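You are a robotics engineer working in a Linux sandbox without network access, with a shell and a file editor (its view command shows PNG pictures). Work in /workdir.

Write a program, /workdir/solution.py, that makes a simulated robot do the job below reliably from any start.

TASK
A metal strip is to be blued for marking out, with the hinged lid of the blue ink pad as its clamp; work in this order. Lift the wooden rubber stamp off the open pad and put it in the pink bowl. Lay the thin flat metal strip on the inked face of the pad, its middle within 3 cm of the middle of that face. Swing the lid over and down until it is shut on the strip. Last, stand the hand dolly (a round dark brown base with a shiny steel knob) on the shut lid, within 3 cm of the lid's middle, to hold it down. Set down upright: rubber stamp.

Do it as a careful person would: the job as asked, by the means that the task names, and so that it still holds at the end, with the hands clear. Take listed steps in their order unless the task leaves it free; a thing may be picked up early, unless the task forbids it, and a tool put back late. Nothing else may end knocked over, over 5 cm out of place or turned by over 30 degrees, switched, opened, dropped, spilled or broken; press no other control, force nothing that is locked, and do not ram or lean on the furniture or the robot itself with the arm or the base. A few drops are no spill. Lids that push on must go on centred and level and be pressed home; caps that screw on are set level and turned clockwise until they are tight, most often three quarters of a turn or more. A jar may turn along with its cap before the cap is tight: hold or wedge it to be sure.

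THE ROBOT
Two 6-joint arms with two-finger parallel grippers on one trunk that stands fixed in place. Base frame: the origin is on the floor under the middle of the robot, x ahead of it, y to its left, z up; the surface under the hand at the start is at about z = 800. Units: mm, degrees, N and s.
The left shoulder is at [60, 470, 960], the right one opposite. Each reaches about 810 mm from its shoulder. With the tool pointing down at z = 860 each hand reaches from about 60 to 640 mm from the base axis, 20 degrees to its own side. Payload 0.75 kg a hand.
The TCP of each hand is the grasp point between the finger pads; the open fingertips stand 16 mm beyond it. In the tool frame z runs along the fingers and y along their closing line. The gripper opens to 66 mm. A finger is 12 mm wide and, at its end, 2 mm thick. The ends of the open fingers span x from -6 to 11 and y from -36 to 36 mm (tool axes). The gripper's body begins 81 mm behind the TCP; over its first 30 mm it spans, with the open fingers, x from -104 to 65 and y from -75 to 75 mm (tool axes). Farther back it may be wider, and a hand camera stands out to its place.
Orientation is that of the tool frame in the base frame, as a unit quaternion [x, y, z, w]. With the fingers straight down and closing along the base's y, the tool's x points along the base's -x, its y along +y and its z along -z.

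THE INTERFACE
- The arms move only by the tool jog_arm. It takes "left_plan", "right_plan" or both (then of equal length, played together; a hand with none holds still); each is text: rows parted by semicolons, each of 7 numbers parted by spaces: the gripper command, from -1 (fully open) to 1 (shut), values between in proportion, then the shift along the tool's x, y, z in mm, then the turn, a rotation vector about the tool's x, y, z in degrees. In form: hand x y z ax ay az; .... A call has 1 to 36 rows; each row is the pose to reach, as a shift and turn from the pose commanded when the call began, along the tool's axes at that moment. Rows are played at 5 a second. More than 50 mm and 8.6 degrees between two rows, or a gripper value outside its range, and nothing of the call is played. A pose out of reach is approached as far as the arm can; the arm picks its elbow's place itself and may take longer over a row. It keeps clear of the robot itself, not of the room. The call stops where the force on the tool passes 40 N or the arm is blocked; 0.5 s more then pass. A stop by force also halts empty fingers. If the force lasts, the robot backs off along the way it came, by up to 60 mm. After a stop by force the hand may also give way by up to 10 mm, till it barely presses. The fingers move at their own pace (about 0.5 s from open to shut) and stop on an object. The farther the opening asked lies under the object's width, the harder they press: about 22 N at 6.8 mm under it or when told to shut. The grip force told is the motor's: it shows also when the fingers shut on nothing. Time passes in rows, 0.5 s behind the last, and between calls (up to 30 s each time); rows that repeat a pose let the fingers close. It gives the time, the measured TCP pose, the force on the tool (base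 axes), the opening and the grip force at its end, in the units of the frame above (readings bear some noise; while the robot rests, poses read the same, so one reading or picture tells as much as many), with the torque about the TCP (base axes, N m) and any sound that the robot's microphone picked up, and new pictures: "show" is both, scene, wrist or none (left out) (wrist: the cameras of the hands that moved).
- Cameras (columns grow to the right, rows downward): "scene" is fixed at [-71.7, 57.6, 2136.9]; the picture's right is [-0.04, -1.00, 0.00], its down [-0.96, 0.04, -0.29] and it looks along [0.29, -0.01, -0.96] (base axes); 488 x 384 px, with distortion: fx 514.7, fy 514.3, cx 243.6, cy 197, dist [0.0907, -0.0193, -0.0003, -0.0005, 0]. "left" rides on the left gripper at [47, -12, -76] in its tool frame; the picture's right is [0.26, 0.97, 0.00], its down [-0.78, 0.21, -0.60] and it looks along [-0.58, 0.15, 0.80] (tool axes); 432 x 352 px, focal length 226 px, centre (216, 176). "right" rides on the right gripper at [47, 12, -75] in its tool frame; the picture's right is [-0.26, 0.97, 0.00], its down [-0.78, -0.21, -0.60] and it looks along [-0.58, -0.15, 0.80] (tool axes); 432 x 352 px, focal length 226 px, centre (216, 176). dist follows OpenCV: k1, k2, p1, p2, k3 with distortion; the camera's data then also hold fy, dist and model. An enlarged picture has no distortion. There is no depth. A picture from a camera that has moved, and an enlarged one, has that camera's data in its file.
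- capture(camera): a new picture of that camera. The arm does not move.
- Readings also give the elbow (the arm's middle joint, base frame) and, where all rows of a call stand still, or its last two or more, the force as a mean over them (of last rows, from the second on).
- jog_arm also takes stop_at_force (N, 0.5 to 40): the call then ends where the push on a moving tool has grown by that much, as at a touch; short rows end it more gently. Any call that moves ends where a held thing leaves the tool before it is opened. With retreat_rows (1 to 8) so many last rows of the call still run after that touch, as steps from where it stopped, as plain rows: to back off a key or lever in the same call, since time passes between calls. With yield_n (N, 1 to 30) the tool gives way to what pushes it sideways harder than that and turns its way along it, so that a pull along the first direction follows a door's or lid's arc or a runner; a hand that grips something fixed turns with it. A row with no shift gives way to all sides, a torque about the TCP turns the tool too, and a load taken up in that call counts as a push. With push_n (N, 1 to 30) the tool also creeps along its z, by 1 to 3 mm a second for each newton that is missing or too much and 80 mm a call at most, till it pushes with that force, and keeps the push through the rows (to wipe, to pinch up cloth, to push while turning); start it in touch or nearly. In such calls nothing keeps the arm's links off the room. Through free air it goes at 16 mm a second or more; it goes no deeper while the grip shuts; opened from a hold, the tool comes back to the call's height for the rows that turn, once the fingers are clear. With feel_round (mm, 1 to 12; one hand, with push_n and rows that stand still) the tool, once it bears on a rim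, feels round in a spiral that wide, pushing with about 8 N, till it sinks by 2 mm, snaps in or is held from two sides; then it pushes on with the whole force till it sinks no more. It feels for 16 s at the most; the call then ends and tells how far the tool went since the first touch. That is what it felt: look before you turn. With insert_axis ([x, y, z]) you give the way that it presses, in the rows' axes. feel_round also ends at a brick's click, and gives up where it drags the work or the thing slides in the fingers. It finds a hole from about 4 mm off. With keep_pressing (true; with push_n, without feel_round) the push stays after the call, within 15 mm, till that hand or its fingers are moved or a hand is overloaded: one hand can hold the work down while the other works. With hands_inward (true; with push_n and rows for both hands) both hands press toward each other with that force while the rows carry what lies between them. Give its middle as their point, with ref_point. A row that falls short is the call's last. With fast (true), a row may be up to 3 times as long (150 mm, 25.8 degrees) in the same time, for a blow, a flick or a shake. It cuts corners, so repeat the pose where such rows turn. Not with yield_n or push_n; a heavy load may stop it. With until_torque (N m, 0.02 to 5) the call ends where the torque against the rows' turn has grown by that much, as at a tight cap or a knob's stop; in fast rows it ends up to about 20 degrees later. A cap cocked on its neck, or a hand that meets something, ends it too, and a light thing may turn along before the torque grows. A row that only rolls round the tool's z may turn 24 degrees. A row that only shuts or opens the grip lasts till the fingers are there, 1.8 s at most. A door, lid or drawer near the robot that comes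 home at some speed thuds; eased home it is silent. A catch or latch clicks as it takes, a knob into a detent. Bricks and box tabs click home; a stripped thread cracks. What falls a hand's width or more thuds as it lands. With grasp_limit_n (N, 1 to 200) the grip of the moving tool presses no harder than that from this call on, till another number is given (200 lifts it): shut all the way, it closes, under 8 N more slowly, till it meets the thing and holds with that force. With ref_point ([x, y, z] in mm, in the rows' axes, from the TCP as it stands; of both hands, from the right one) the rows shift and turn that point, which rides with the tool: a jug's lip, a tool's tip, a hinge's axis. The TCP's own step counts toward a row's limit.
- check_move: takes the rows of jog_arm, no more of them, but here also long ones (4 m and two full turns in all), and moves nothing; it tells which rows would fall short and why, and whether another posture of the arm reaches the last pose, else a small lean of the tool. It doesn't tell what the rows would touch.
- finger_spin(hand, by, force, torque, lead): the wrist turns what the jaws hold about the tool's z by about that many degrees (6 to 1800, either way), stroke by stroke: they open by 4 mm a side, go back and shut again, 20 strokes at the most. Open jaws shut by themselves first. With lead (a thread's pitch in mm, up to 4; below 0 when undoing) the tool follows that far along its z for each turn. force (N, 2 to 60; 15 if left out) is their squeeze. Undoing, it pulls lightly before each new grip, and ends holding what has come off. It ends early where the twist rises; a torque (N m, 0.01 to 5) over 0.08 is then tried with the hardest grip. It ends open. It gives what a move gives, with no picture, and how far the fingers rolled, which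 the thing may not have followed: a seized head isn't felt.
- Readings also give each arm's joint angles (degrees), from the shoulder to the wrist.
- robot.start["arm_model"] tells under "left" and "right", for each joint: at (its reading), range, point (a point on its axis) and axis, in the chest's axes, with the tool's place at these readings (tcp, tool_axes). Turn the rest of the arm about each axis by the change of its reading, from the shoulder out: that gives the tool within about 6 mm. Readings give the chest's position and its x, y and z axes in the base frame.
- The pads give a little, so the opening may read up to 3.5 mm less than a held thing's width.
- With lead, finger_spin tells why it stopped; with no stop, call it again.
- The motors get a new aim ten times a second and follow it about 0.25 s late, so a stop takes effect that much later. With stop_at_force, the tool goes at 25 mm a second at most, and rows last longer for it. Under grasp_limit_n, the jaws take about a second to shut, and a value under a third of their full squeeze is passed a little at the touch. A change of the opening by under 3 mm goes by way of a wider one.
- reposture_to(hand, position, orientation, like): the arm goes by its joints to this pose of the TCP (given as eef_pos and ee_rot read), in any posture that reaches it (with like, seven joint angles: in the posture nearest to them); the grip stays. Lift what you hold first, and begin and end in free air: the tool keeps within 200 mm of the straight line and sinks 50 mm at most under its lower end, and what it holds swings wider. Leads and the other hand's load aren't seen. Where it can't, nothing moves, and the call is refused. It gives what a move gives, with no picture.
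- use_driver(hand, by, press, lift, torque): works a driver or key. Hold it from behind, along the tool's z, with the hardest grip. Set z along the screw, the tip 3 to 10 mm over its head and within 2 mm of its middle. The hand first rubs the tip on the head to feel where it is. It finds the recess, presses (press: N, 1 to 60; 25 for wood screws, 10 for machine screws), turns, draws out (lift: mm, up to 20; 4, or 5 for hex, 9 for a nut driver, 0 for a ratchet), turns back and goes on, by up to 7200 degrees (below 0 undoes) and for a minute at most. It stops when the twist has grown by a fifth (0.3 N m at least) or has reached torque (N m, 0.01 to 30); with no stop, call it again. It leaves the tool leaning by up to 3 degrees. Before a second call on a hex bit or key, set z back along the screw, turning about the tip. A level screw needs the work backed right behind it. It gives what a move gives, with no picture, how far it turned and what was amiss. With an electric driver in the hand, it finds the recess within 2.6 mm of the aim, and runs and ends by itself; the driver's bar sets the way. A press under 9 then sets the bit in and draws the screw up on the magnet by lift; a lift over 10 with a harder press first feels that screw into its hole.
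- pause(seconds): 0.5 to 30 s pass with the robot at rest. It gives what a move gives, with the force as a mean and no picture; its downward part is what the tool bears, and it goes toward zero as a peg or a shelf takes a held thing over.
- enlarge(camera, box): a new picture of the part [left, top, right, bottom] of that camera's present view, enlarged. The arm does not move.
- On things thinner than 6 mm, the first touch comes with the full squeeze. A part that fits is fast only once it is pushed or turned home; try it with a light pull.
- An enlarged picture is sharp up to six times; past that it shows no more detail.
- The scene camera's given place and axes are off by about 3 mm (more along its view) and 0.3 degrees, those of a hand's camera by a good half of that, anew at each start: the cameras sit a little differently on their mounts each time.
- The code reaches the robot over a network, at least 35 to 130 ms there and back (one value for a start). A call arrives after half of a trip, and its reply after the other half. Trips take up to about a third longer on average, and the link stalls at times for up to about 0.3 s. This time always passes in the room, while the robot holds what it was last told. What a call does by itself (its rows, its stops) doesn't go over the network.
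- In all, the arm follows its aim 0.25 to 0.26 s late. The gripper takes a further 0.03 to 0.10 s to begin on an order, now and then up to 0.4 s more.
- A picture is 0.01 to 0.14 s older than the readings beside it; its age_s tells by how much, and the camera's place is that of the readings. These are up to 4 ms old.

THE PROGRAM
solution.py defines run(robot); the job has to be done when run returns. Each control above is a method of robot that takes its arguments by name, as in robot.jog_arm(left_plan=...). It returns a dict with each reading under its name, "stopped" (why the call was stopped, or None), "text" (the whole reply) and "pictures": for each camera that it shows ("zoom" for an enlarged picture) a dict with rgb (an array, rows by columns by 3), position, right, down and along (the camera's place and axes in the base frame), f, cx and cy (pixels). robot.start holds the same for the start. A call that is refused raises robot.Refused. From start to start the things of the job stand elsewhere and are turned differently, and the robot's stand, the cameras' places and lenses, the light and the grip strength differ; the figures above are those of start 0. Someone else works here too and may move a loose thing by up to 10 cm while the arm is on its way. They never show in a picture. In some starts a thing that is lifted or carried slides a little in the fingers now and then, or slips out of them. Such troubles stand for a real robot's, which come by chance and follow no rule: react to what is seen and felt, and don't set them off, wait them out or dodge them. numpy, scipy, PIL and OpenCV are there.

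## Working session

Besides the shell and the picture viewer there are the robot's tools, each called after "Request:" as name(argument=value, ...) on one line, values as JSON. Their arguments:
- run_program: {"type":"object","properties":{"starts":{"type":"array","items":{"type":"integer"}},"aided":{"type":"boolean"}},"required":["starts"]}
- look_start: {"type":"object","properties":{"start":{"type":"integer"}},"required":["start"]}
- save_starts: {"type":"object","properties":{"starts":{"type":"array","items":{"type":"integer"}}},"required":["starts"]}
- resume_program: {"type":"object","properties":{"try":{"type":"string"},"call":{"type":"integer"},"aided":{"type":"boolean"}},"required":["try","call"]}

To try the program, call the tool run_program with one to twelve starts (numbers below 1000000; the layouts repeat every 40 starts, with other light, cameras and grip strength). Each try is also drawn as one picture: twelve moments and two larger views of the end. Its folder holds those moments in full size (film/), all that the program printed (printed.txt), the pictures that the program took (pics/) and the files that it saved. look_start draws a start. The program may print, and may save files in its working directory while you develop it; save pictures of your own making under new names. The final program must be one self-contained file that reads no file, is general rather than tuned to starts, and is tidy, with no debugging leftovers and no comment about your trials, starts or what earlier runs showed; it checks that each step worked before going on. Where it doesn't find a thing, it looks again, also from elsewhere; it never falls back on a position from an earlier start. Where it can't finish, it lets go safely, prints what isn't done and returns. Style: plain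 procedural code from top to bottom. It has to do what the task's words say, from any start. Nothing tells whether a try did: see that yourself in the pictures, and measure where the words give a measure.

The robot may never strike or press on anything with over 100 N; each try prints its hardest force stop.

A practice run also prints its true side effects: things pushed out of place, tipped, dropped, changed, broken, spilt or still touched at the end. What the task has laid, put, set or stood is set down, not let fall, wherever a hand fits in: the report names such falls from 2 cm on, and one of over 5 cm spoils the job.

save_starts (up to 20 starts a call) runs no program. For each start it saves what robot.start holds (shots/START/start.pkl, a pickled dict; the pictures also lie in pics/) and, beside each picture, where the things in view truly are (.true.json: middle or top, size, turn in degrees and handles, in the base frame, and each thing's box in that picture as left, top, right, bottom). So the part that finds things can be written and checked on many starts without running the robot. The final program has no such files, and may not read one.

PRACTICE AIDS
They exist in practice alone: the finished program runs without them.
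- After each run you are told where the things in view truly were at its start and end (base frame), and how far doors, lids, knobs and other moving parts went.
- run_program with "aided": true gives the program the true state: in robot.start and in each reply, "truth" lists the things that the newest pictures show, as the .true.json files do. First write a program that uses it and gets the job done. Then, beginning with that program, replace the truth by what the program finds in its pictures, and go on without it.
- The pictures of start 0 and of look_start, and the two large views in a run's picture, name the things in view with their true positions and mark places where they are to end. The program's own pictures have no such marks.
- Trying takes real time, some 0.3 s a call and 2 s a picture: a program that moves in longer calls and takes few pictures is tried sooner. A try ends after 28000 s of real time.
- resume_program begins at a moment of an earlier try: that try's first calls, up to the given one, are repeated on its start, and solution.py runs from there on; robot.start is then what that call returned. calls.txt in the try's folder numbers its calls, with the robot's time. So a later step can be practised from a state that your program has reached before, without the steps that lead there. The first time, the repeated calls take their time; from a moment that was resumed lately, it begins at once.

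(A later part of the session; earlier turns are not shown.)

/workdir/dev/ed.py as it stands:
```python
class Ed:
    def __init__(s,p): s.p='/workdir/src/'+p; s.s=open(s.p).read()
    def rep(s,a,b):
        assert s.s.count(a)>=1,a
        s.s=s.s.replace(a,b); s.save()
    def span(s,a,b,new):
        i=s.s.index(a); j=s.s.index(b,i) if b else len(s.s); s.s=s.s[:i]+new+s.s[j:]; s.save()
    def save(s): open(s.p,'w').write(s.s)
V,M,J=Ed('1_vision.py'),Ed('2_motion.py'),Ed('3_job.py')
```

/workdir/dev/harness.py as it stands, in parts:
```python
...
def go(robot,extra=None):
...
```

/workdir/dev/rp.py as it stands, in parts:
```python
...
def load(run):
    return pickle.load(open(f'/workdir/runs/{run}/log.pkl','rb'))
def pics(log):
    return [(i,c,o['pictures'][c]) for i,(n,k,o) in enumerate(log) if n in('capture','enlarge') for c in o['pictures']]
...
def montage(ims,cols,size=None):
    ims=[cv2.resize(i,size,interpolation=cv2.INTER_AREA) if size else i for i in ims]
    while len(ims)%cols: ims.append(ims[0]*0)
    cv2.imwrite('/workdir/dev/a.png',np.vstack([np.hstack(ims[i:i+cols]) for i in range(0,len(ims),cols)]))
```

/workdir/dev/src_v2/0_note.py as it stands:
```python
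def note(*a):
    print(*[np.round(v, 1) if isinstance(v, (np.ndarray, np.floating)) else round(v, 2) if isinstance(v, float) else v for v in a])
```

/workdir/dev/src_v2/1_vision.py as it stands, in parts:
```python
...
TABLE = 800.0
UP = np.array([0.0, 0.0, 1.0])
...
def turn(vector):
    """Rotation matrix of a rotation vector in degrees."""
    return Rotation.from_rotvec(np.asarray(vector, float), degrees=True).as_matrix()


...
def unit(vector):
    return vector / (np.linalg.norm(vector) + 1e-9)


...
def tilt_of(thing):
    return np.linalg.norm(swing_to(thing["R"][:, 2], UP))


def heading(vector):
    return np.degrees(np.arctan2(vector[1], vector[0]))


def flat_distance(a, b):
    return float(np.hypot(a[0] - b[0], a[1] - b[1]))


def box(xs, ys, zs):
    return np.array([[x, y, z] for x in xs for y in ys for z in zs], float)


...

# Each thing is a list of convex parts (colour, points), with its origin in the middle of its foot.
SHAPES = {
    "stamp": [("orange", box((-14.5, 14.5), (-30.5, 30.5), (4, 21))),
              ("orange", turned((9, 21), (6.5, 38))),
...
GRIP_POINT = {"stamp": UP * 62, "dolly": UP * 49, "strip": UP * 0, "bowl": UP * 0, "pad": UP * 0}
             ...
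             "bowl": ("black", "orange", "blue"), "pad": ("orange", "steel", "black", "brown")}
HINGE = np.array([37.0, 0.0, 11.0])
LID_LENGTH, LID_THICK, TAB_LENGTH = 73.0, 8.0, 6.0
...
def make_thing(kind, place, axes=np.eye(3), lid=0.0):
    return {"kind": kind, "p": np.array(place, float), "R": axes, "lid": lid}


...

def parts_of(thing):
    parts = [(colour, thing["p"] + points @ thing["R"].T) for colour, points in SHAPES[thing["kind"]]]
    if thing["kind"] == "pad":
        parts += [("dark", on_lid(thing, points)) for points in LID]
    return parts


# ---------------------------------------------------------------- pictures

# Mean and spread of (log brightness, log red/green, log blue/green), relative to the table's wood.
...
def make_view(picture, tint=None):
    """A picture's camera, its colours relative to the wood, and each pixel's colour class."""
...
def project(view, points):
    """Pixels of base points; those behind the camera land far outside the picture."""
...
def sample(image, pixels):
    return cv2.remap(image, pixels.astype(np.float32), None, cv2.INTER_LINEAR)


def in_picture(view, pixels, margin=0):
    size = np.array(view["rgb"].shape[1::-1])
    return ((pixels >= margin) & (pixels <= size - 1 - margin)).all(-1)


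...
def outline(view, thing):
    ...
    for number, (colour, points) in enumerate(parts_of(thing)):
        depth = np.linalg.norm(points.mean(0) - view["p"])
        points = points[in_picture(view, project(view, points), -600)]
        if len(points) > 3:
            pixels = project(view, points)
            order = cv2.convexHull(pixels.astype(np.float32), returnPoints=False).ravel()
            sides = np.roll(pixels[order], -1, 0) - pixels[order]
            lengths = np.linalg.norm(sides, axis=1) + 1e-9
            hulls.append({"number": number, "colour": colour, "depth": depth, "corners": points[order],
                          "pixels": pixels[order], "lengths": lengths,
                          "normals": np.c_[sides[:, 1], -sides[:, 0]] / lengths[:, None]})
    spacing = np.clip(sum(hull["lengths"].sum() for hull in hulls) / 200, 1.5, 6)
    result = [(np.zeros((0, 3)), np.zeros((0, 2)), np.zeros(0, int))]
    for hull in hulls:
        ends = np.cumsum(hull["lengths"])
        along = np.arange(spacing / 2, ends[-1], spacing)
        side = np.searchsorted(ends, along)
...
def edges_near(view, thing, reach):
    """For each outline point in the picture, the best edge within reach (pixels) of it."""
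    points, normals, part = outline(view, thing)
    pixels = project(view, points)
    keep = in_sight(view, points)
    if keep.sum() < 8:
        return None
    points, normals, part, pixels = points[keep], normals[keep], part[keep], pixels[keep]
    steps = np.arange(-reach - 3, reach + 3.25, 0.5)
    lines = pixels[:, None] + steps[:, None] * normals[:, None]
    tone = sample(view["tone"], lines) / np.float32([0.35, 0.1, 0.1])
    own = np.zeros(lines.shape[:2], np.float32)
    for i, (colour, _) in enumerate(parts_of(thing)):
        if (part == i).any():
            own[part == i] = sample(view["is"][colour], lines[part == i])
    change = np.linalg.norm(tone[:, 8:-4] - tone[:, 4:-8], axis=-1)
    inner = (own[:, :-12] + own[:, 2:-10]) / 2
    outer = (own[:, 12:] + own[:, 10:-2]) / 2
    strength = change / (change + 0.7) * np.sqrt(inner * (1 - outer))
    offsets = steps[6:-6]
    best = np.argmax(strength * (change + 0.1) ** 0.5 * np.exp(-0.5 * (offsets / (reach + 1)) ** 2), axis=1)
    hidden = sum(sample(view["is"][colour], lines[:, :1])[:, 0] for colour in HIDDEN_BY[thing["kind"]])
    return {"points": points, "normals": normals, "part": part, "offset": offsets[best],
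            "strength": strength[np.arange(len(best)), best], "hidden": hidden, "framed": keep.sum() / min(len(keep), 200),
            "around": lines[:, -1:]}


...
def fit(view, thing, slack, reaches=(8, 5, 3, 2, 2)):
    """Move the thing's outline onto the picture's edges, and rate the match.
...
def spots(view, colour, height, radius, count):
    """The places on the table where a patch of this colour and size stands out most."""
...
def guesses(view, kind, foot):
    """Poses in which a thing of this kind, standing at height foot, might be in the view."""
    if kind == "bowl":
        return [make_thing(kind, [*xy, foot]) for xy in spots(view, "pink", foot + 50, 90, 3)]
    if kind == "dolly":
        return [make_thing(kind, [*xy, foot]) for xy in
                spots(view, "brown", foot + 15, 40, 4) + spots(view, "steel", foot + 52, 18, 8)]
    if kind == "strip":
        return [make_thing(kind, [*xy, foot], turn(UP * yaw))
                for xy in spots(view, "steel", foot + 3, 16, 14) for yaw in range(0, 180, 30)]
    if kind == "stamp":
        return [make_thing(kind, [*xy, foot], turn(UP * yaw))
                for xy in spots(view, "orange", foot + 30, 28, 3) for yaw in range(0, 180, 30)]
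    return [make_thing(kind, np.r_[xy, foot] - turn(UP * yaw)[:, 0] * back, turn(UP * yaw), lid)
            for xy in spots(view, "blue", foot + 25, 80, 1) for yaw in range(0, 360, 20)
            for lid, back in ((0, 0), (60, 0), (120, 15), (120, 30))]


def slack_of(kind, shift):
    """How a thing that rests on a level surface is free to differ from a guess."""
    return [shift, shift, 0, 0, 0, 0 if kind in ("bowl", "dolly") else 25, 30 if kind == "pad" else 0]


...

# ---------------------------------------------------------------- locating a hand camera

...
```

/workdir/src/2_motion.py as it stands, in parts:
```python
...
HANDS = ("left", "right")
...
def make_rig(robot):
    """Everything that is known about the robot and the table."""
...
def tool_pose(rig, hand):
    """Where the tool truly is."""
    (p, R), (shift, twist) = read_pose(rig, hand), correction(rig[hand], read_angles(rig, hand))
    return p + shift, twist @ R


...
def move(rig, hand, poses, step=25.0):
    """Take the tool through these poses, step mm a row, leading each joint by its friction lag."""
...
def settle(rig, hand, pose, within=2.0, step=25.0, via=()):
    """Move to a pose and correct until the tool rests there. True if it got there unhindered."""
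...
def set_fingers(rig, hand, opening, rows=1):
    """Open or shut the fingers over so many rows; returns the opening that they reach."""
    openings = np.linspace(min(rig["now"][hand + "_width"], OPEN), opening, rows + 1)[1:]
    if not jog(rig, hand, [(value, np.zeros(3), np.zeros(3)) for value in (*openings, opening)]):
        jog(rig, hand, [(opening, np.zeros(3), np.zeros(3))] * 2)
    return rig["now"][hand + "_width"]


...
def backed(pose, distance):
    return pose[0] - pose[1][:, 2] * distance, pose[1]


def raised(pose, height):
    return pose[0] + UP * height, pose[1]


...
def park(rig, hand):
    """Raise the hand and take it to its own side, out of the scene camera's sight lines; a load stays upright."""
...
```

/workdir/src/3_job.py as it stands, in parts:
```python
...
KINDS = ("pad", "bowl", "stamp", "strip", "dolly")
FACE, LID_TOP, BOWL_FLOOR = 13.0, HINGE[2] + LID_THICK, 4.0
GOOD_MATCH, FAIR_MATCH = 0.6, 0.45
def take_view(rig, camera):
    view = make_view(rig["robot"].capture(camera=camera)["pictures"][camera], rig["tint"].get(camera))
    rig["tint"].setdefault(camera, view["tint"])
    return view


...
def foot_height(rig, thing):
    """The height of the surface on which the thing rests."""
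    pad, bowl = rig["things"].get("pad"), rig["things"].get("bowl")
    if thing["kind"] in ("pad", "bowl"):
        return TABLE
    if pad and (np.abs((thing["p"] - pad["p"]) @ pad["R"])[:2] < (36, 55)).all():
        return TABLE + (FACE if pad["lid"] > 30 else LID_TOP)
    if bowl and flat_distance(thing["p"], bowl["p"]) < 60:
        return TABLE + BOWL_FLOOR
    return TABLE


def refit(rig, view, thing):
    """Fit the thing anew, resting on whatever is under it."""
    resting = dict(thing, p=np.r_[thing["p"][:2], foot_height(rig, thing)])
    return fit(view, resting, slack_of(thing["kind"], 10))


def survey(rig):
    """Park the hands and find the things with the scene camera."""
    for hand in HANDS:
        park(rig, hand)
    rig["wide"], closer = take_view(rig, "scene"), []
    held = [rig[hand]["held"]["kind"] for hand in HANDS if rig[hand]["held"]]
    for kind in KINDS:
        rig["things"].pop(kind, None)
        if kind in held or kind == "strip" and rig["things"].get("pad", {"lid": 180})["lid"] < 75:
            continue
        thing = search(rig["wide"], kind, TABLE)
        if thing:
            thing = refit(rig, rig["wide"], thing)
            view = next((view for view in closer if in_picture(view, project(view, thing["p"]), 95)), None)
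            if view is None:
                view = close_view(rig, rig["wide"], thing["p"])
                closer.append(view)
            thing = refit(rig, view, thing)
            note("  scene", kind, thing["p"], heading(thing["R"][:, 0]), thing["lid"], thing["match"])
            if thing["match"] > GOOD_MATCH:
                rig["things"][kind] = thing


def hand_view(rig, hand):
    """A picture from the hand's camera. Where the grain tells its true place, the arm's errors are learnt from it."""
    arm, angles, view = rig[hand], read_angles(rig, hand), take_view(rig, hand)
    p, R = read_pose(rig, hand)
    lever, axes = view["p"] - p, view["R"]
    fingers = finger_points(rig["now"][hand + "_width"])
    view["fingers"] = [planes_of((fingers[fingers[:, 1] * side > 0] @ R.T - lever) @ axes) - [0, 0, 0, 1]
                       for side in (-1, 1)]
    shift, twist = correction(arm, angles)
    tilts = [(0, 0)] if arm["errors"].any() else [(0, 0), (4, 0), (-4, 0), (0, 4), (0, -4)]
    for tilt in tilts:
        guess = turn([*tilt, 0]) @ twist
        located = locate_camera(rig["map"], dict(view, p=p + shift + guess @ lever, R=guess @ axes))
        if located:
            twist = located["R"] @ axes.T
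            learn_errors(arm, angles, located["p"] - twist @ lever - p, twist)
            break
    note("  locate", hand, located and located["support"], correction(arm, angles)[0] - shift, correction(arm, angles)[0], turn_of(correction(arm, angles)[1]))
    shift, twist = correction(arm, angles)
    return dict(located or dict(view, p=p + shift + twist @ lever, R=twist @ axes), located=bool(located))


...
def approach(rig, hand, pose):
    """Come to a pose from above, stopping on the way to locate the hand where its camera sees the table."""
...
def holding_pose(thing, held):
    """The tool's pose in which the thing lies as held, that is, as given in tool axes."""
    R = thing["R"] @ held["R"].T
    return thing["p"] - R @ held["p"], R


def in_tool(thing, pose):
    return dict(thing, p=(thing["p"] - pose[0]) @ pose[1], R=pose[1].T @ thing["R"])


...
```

```bash
cd /workdir && for r in $(ls runs | tail -2); do echo == $r; grep -v "scene \(bowl\|stamp\|strip\|dolly\)" runs/$r/debug.txt | cut -c1-150 | head -50; done
```

```text
== 019_start42
  scene pad [570.3 -47.3 800. ] 0.4 122.8 0.9
STEP lid 1 clock 84.1
lid hook_path right 77.1 z [ 30.9  62.2 -71.9] x [ 25.3 -78.3 -56.9] 66.5 ([571.0, -50.0, 806.0], -90.0, 0, 122.9)
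  locate right 183 [-1.5  4.3 -0.9] [-1.5  4.3 -0.9] [-1.5 -0.3  2.7]
  locate right 85 [ 0.3 -0.4  0.2] [-1.8  5.4 -1. ] [-1.7 -0.7  2.6]
  sight pad [-0.3 -2.4  0.3] [-0.   0.  -1.2] 0.85
  locate right 38 [ 0.1 -0.1 -0.1] [-1.9  5.3 -1.2] [-1.7 -0.8  2.6]
  sight pad [ 0.5  3.6 -0.7] [-0.   0.   0.3] 0.83
  start [0.8 0.1 0.6] ([571.0, -50.0, 806.0], -90.0, 0, 122.9)
  end [-0.7 -0.7  1.2] ([571.0, -50.0, 806.0], -90.0, 0, 89.2)
  scene pad [569.3 -47.8 800. ] -0.2 90.88 0.98
STEP lid 2 clock 111.8
lid push_path right 56.1 z [ 61.5  32.2 -71.9] x [-76.    0.2 -64.9] 49.5 ([571.0, -50.0, 806.0], -90.0, 0, 88.0)
  locate right 176 [ 2.  -0.5  0. ] [ 2.1  1.6 -0.8] [-2.  -0.1  2.3]
  locate right 161 [ 0.2 -0.1 -0.4] [ 2.4  1.8 -1.3] [-2.4 -0.4  1.9]
  sight pad [-3.9  0.6 -1. ] [0.  0.  0.2] 0.76
  locate right 82 [ 0.4 -0.1 -0.1] [ 2.6  1.8 -1.6] [-2.3 -0.4  2. ]
  sight pad [ 1.  -1.1 -0.5] [0. 0. 0.] 0.83
  start [-0.3 -1.  -0. ] ([571.0, -50.0, 806.0], -90.0, 0, 87.2)
  end [ 0.8  1.4 -0.2] ([571.0, -49.0, 806.0], -90.0, 0, 1.0)
  scene pad [569.4 -46.3 800. ] -179.1 18.48 0.95
STEP lid 3 clock 143.2
lid push_path right 20.7 z [ 51.   14.4 -84.8] x [85.6  1.4 51.7] 121.1 ([569.0, -50.0, 806.0], -89.0, 0, 1.0)
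  locate right 566 [-0.2 -0.4  0.3] [-0.3  0.3 -2.3] [-2.5 -0.3  2. ]
  locate right 385 [-0.2  0.2  0.3] [-1.1  1.  -2.6] [-2.5 -0.2  1.9]
  sight pad [-2.8 -0.4 -1.1] [-0. -0. -0.] 0.6
  locate right 134 [ 0.1 -0.   0. ] [-1.2  1.  -2.6] [-2.5 -0.1  1.9]
  sight pad [ 0.7  2.8 -0. ] [-0.   0.  -0.1] 0.51
  start [-0.6 -2.2  0.6] ([569.0, -50.0, 806.0], -89.0, 0, 1.0)
  end [ 2.9  2.7 -1.2] ([571.0, -49.0, 806.0], -89.0, 0, 1.0)
  scene pad [567.4 -46.9 800. ] -178.5 18.1 0.96
STEP lid 4 clock 187.0
lid push_path right 19.8 z [ 36.1  30.1 -88.3] x [92.3  2.4 38.5] 112.6 ([567.0, -51.0, 806.0], -89.0, 0, 1.0)
  locate right 512 [-0.  -0.1  0.1] [-1.8  1.5 -2.7] [-2.1 -0.3  2.2]
  locate right 477 [-0.   0.1  0.1] [-1.9  1.6 -2.6] [-2.1 -0.3  2.3]
  sight pad [-0.2 -1.9 -1.1] [-0. -0. -0.] 0.71
  locate right 111 [0.1 0.2 0.4] [-2.1  1.9 -2.2] [-2.2 -0.2  2.3]
  sight pad [-0.2  2.3  0.1] [-0.   0.   0.2] 0.57
  start [-0.7  0.4 -2.4] ([567.0, -51.0, 806.0], -89.0, 0, 1.0)
  end [ 3.5 -2.1 -1. ] ([568.0, -50.0, 806.0], -89.0, 0, 1.0)
  scene pad [567.6 -46.7 800. ] -178.7 18.47 0.95
STEP lid 5 clock 230.3
lid push_path right 19.9 z [ 36.1  30.1 -88.3] x [92.3  2.2 38.4] 112.6 ([567.0, -51.0, 806.0], -89.0, 0, 1.0)
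  locate right 510 [ 0.1 -0.1 -0.2] [-1.7  1.7 -2.4] [-2.2 -0.3  2.2]
  locate right 472 [-0.1 -0.1 -0.2] [-1.9  1.6 -2.5] [-2.1 -0.3  2.3]
  sight pad [-0.2 -2.1 -1.2] [-0.  -0.   0.1] 0.71
  locate right 109 [0.1 0.1 0.4] [-2.   1.9 -2.1] [-2.3 -0.2  2.3]
  sight pad [-0.2  2.5 -0. ] [-0.   0.   0.4] 0.57
  start [ 0.3 -0.4  0.2] ([567.0, -51.0, 806.0], -89.0, 0, 1.0)
  end [ 1.5  1.5 -0.8] ([568.0, -50.0, 806.0], -89.0, 0, 1.0)
== 020_start6
  scene pad [629.4 152.4 800. ] -0.3 120.51 0.87
STEP lid 1 clock 117.3
lid hook_path left 76.6 z [ 48.4 -42.3 -76.6] x [ 23.   90.6 -35.5] 57.6 ([631.0, 151.0, 806.0], -90.0, 0, 121.2)
  locate left 134 [-1.9  5.3  1.2] [-1.9  5.3  1.2] [-3.   1.6  3. ]
  locate left 69 [ 0.8 -0.  -0.3] [-0.4  6.4  1.1] [-3.2  1.6  3.1]
  sight pad [-0.8  1.2 -0.9] [0. 0. 1.] 0.9
  locate left None [0. 0. 0.] [-0.1  6.7  1.1] [-3.2  1.6  3. ]
  sight pad [ 0.1 -1.6 -1.6] [0.4 0.1 0. ] 0.88
  start [ 1.2 -0.4  2.3] ([631.0, 151.0, 806.0], -90.0, 0, 121.2)
  end [0.3 1.1 0.6] ([630.0, 151.0, 806.0], -90.0, 0, 88.0)
  scene pad [627.8 152.3 800. ] -0.1 86.19 0.91
STEP lid 2 clock 147.4
lid push_path left 50.6 z [ 56.1 -31.4 -76.6] x [-80.7   0.1 -59.1] 53.8 ([630.0, 151.0, 806.0], -90.0, 0, 86.7)
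  locate left 301 [1.1 0.6 0.8] [-0.8  4.2  0.8] [-3.4  1.6  2.6]
  locate left 227 [ 0.4 -0.3  0.5] [0.1 5.3 1.7] [-3.6  1.8  2.5]
  sight pad [-0.3  0.1 -0.7] [-0.   0.  -0.1] 0.77
  locate left 138 [-0.  -0.1 -0.1] [0.3 5.6 1.5] [-3.6  1.8  2.4]
  sight pad [ 0.9  0.2 -0.9] [-0.   0.   0.1] 0.84
  start [ 0.4 -1.  -0.6] ([630.0, 151.0, 806.0], -90.0, 0, 86.7)
  end [ 1.1  0.5 -0.9] ([630.0, 151.0, 806.0], -90.0, 0, 1.5)
  scene pad [627.3 154.6 800. ] -0.2 0.0 1.0
STEP dolly 1 clock 174.8
pick dolly left 28.0 z [ 36.7 -29.2 -88.3] [ 41.  -22.8 -88.3] 36.0 [627.3 154.6 819. ]
  locate left 297 [-0.4  0.6 -0.2] [-2.   4.4  0.3] [-2.7  2.1  3.5]
  locate left 272 [ 0.4 -0.5 -0. ] [-1.4  4.2  0.3] [-2.6  2.   3.5]
  sight dolly [ 0.9 -0.4  0.1] [0. 0. 0.] 0.65
  locate left 60 [-0.  -0.3  0.1] [-0.4  5.1  0.6] [-2.4  1.9  3.9]
  sight dolly [-0.8  0.1 -0.8] [-0.  0. -0.] 0.66
  miss [-0.9  0.3  0.8]
  width 34.3 30.7
  locate left 112 [ 0.  -0.  -0.1] [-0.7  4.8  0.4] [-2.5  1.9  3.8]
  hold [1.5 1.3 3. ] [2.6 1.9 0.1] 0.7 34.1
  locate left 153 [-0.1  0.2 -0.1] [-1.   4.4  0.1] [-3.2  1.6  2.9]
  hold [ 1.2 -0.7  3.4] [-1.6  0.   3.4] 0.64 34.1
  sight pad [-1.9 -2.2 -0.8] [ 0.   0.  -0.3] 0.79
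  touch True [ 0.7 -0.2  0.3] tilt 0.6
  scene pad [627.3 154.6 800. ] -0.2 0.0 0.99
```

```bash
cd /workdir && python3 - <<'E'
exec(open('dev/ed.py').read())
V.rep('''# Each thing is a list of convex parts (colour, points), with''','''# Each thing is a list of convex parts (the colours that it may show, points), with''')
V.rep('''[("orange", box((-14.5, 14.5), (-30.5, 30.5), (4, 21))),''','''[("orange steel", box((-14.5, 14.5), (-30.5, 30.5), (4, 21))),''')
V.rep('''"colour": colour, "depth"''','''"colour": colour.split()[0], "depth"''')
V.span('''    own = np.zeros(lines.shape[:2], np.float32)''','''    offsets = steps[6:-6]''','''    change = np.linalg.norm(tone[:, 8:-4] - tone[:, 4:-8], axis=-1)
    border = np.zeros_like(change)
    for i, (colours, _) in enumerate(parts_of(thing)):
        for colour in colours.split() if i in part else ():
            own = sample(view["is"][colour], lines[part == i])
            inner, outer = (own[:, :-12] + own[:, 2:-10]) / 2, (own[:, 12:] + own[:, 10:-2]) / 2
            border[part == i] = np.maximum(border[part == i], inner * (1 - outer))
    strength = change / (change + 0.7) * np.sqrt(border)
''')
V.rep('''def parts_of(thing):''','''def parts_of(thing):''')
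V.rep('''# ---------------------------------------------------------------- pictures
''','''def points_of(thing):
    return np.vstack([points for _, points in parts_of(thing)] + [thing["p"]])


def resting(thing, height):
    """The thing, raised or lowered until its lowest point is at this height."""
    return dict(thing, p=thing["p"] + UP * (height - points_of(thing)[:, 2].min()))


# ---------------------------------------------------------------- pictures
''')
V.rep('''HINGE = np.array(''','''TOPPLED = {"stamp": ([0, 90, 0], [100, 0, 0]), "dolly": ([0, 100, 0],)}
HINGE = np.array(''')
V.rep("((0, 0), (60, 0), (120, 15), (120, 30))]","((0, 0), (60, 0), (120, 15), (120, 30), (165, 37))]")
V.span("def slack_of(","# ---------------------------------------------------------------- locating",'''def toppled_guesses(view, kind, foot):
    """Poses in which a thing of this kind might lie on its side."""
    colour, height = ("orange", 45) if kind == "stamp" else ("brown", 10)
    poses = [turn(UP * yaw) @ turn(fall) for yaw in range(0, 360, 30) for fall in TOPPLED.get(kind, ())]
    return [resting(make_thing(kind, np.r_[xy, foot] - R[:, 2] * height, R), foot)
            for xy in spots(view, colour, foot + 20, 28, 3) for R in poses]


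def slack_of(thing, shift):
    """How a thing is free to differ from a guess: little, if it rests upright on a level surface."""
    if tilt_of(thing) > 10:
        return [shift, shift, 5, 6, 6, 25, 0]
    return [shift, shift, 0, 0, 0, 0 if thing["kind"] in ("bowl", "dolly") else 25, 30 if thing["kind"] == "pad" else 0]


def best_fit(view, guesses):
    found = sorted((fit(view, guess, slack_of(guess, 30), (10, 6, 3)) for guess in guesses),
                   key=lambda thing: -thing["match"])
    return max((fit(view, thing, slack_of(thing, 10), (3, 2, 2)) for thing in found[:4]),
               key=lambda thing: thing["match"], default={"match": 0.0})


def search(view, kind, before=None):
    """The best match for a thing of this kind anywhere in the view.

    A shut pad looks alike from both ends, so it is taken to face roughly as it did before.
    """
    upright = best_fit(view, [guess for guess in guesses(view, kind, TABLE)
                              if kind != "pad" or not before or guess["R"][:, 0] @ before["R"][:, 0] > 0.5])
    if upright["match"] > 0.85 or kind not in TOPPLED:
        return upright
    toppled = best_fit(view, toppled_guesses(view, kind, TABLE))
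    return toppled if toppled["match"] > upright["match"] + 0.1 else upright


''')
J.span("def refit(","def hand_view(",'''def refit(rig, view, thing):
    """Fit the thing anew, resting on whatever is under it."""
    return fit(view, resting(thing, foot_height(rig, thing)), slack_of(thing, 10))


def survey(rig):
    """Park the hands and find the things with the scene camera."""
    for hand in HANDS:
        park(rig, hand)
    rig["wide"], closer = take_view(rig, "scene"), []
    held = [rig[hand]["held"]["kind"] for hand in HANDS if rig[hand]["held"]]
    for kind in KINDS:
        before = rig["things"].pop(kind, None)
        if kind in held or kind == "strip" and rig["things"].get("pad", {"lid": 180})["lid"] < 75:
            continue
        thing = search(rig["wide"], kind, before)
        if thing["match"]:
            thing = refit(rig, rig["wide"], thing)
            view = next((view for view in closer if in_picture(view, project(view, thing["p"]), 95)), None)
            if view is None:
                view = close_view(rig, rig["wide"], thing["p"])
                closer.append(view)
            thing = refit(rig, view, thing)
            note("  scene", kind, thing["p"], heading(thing["R"][:, 0]), thing["lid"], thing["match"], *([thing["R"][:, 2] * 100] if tilt_of(thing) > 5 else []))
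            if thing["match"] > GOOD_MATCH:
                rig["things"][kind] = thing


''')
J.rep('''    if pad and (np.abs((thing["p"] - pad["p"]) @ pad["R"])[:2] < (36, 55)).all():
        return TABLE + (FACE if pad["lid"] > 30 else LID_TOP)
    if bowl and flat_distance(thing["p"], bowl["p"]) < 60:
''','''    middle = thing["p"] + thing["R"] @ GRIP_POINT[thing["kind"]] / 3
    ahead, aside, _ = (middle - pad["p"]) @ pad["R"] if pad else (np.inf, np.inf, 0)
    if abs(aside) < 55 and -36 < ahead < (110 if pad["lid"] > 155 else 36):
        return TABLE + (FACE if pad["lid"] > 30 else LID_TOP)
    if bowl and flat_distance(middle, bowl["p"]) < 60:
''')
E
cat > dev/ts.py <<'E'
"""replay the surveys of runs with the present vision code: python3 dev/ts.py run[:from] ..."""
exec(open('dev/rp.py').read())
import time
for a in sys.argv[1:]:
    run,_,fr=a.partition(':'); log=load(run); P=pics(log); things={}; tint=None; last=None
    for n,(i,c,p) in enumerate(P):
        if c!='scene': continue
        zs=[]
        for q in P[n+1:]:
            if q[1]!='zoom': break
            zs.append(q[2])
        if not zs: continue
        t0=time.time(); wide=make_view(p,tint); tint=wide['tint'] if tint is None else tint; zs=[make_view(z,tint) for z in zs]
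        if i<int(fr or 0) and things: continue
        def cv(rig,wide,place): return min(zs,key=lambda v:np.linalg.norm(project(v,place)-[244,192]))
        close_view=cv; park=lambda *a:0; take_view=lambda *a:wide; note=lambda *a:0
        rig={'things':things,'left':{'held':None},'right':{'held':None},'done':{}}; survey(rig)
        o=' '.join(f"{k[:3]}({t['p'][0]:.0f},{t['p'][1]:.0f},{t['p'][2]-800:.0f}"+(f" y{heading(t['R'][:,0]):.0f} l{t['lid']:.0f}" if k=='pad' else '')+(f" T{tilt_of(t):.0f}" if tilt_of(t)>5 else '')+f"){t['match']:.2f}" for k,t in things.items())
        key=[np.round(t['p']/5) .tolist()+[round(t['lid']/5)] for t in things.values()]
        if key!=last: print(run[4:],i,o,f'{time.time()-t0:.1f}s')
        last=key
E
python3 dev/ts.py 018_start65 019_start42 017_start0 018_start75:110 | cut -c1-220 | head -30
```

```text
start65 3 pad(349,97,0 y0 l120)0.86 bow(516,-61,0)0.77 sta(341,97,13)0.92 str(312,300,-0)0.99 dol(314,-80,0)0.83 1.4s
start65 26 pad(348,97,0 y1 l170)0.92 bow(516,-62,0)0.76 sta(386,67,20 T71)0.94 str(312,299,-0)0.99 dol(314,-80,0)0.83 1.5s
start42 1 pad(570,-47,0 y0 l123)0.90 bow(698,-228,0)0.92 sta(697,-232,4)0.92 str(562,-44,13)1.00 dol(352,-181,0)0.86 1.3s
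start42 15 pad(569,-48,0 y-0 l91)0.98 bow(698,-228,0)0.92 sta(697,-232,4)0.92 str(561,-45,13)1.00 dol(352,-181,0)0.85 0.9s
start42 35 pad(568,-50,0 y1 l0)0.97 bow(698,-228,0)0.91 sta(697,-232,4)0.91 dol(352,-181,0)0.86 0.7s
start42 61 pad(566,-51,0 y1 l0)0.98 bow(698,-228,0)0.92 sta(697,-232,4)0.91 dol(352,-181,0)0.85 0.7s
start0 3 pad(402,101,0 y0 l120)0.87 bow(533,-197,0)0.77 sta(392,102,13)0.91 str(313,241,-0)1.00 dol(288,39,0)0.89 1.5s
start0 29 pad(402,100,0 y0 l121)0.87 bow(534,-196,0)0.77 sta(540,-203,4)0.79 str(313,241,-0)1.00 dol(288,39,0)0.90 1.1s
start0 57 pad(404,101,0 y0 l121)0.87 bow(534,-196,0)0.78 sta(540,-203,4)0.79 str(397,99,13)1.00 dol(288,39,0)0.89 0.9s
start0 74 pad(404,101,0 y-0 l87)0.89 bow(534,-196,0)0.78 sta(540,-203,4)0.79 str(397,99,13)1.00 dol(288,39,0)0.89 0.9s
start0 98 pad(404,100,0 y0 l5)0.99 bow(534,-196,0)0.78 sta(540,-203,4)0.79 dol(288,39,0)0.90 0.9s
start0 109 pad(404,100,0 y0 l4)0.99 bow(534,-196,0)0.78 sta(540,-203,4)0.79 dol(354,-7,0)0.89 0.8s
start0 132 pad(404,100,0 y0 l6)0.97 bow(534,-196,0)0.78 sta(540,-203,4)0.79 dol(408,100,19)0.90 0.8s
start75 3 pad(541,53,-0 y-0 l120)0.98 bow(656,-145,0)0.90 sta(530,54,13)0.98 str(623,216,-0)1.00 dol(444,-147,0)0.89 1.3s
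start75 117 pad(513,56,0 y6 l0)1.00 bow(656,-145,0)0.91 sta(657,-146,4)0.99 dol(444,-147,0)0.88 0.7s
```

```bash
cd /workdir && sed -n 24,28p runs/018_start65/calls.txt; cat > dev/x_dangle.py <<'E'
def run(robot):
    rig=make_rig(robot); survey(rig); t=rig['things']['stamp']; hand='left'
    knob=t['p']+t['R']@GRIP_POINT['stamp']; z=-UP; y=unit(np.cross(t['R'][:,2],z)); y*=np.sign(y[1]); R=np.c_[np.cross(y,z),y,z]
    pose=(knob-R@[2.5,0,6],R); held=in_tool(t,pose)
    approach(rig,hand,backed(pose,70))
    for _ in range(2):
        v=hand_view(rig,hand); t=fit(v,t,[8,8,8,8,8,8,0]); note(t['p'],t['match'],tilt_of(t))
        settle(rig,hand,holding_pose(t,held),2,10)
    note(set_fingers(rig,hand,0.0,4))
    move(rig,hand,[raised(tool_pose(rig,hand),60)],6); robot.pause(seconds=1); robot.capture(camera=hand)
    for lim in (6,3,1):
        robot.jog_arm(left_plan='1 0 0 0 0 0 0;'*9+'1 0 0 0 0 0 0',grasp_limit_n=lim); r=robot.pause(seconds=2); note(lim,r['left_width'],r['left_gripper_force']); robot.capture(camera=hand)
E
cat > solution.py <<'E'
import sys
sys.path.insert(0,'/workdir/dev')
import harness
def run(robot):
    harness.go(robot, open('/workdir/dev/x_dangle.py').read())
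E
```

```text
24 30.8 s jog_arm
25 35.1 s jog_arm
26 35.2 s capture
27 36.0 s enlarge
28 36.3 s enlarge
```

Request:
resume_program(try="018_start65", call=25)

```text
start 65: the program ran to its end; ended at 70 s after 26 calls; force stops 0; side effects: stamp is still touched; picture: runs/021_start65/film.png
truly, at the start (base frame, mm): rubber stamp middle [337.0, 100.0, 851.0], turned -90.0 degrees; pink bowl top [516.0, -59.0, 804.0], turned 17.0 degrees; aluminium offcut middle [309.0, 302.0, 801.0], turned -90.0 degrees; ink pad middle [347.0, 100.0, 806.0], turned -90.0 degrees; ink pad lid middle [408.0, 100.0, 841.0], turned to 120.6 degrees (shut 0.0, open 170.0); hand dolly middle [312.0, -77.0, 831.0], turned -52.0 degrees; pink bowl middle [516.0, -59.0, 828.0], turned 17.0 degrees; wood chip middle [497.0, 270.0, 802.0], turned -90.0 degrees
truly, at the end (base frame, mm): rubber stamp middle [434.0, 61.0, 867.0], turned -99.0 degrees; pink bowl top [516.0, -59.0, 804.0], turned 17.0 degrees; ink pad middle [346.0, 100.0, 806.0], turned -90.0 degrees; ink pad lid middle [422.0, 101.0, 812.0], turned to 170.0 degrees (shut 0.0, open 170.0); hand dolly middle [312.0, -77.0, 831.0], turned -52.0 degrees; pink bowl middle [516.0, -59.0, 828.0], turned 17.0 degrees; wood chip middle [497.0, 270.0, 802.0], turned -90.0 degrees
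truly, parts that move: ink pad lid turns from 0 (shut) to 170 (open) degrees: 120.6 at the start, 120.6 to 170 on the way, 170 at the end
```

```bash
cd /workdir && r=$(ls runs | tail -1); cat runs/$r/debug.txt | cut -c1-150; python3 - <<E
exec(open('dev/rp.py').read())
montage([p['rgb'][::-1,::-1,::-1] for i,c,p in pics(load('$r')) if c=='left'][-5:],5,(300,244))
E
```

```text
  scene pad [348.4  96.7 800. ] 0.6 170.0 0.92
  scene bowl [516.3 -61.4 800. ] 0.0 0.0 0.77
  scene stamp [385.5  66.8 820.6] -14.1 0.0 0.94 [ 92.4 -18.8  33.4]
  scene strip [312.2 299.5 800. ] -0.1 0.0 1.0
  scene dolly [314.3 -80.5 800. ] -0.0 0.0 0.84
  locate left 388 [ 0.6 -1.9  4.4] [ 0.6 -1.9  4.4] [-0.2  0.4 -0.4]
  locate left 308 [ 0.5 -0.3  0.2] [ 1.  -2.2  4.6] [-0.2  0.4 -0.4]
[379.9  66.9 827.2] 0.84 77.6
  locate left 160 [ 0.4 -0.1 -0.3] [ 1.7 -2.5  4.4] [-0.3  0.3 -0.4]
[379.9  67.2 825.8] 0.81 80.6
28.1
6 28.6 7.4
3 28.6 2.0
1 28.6 2.3
```

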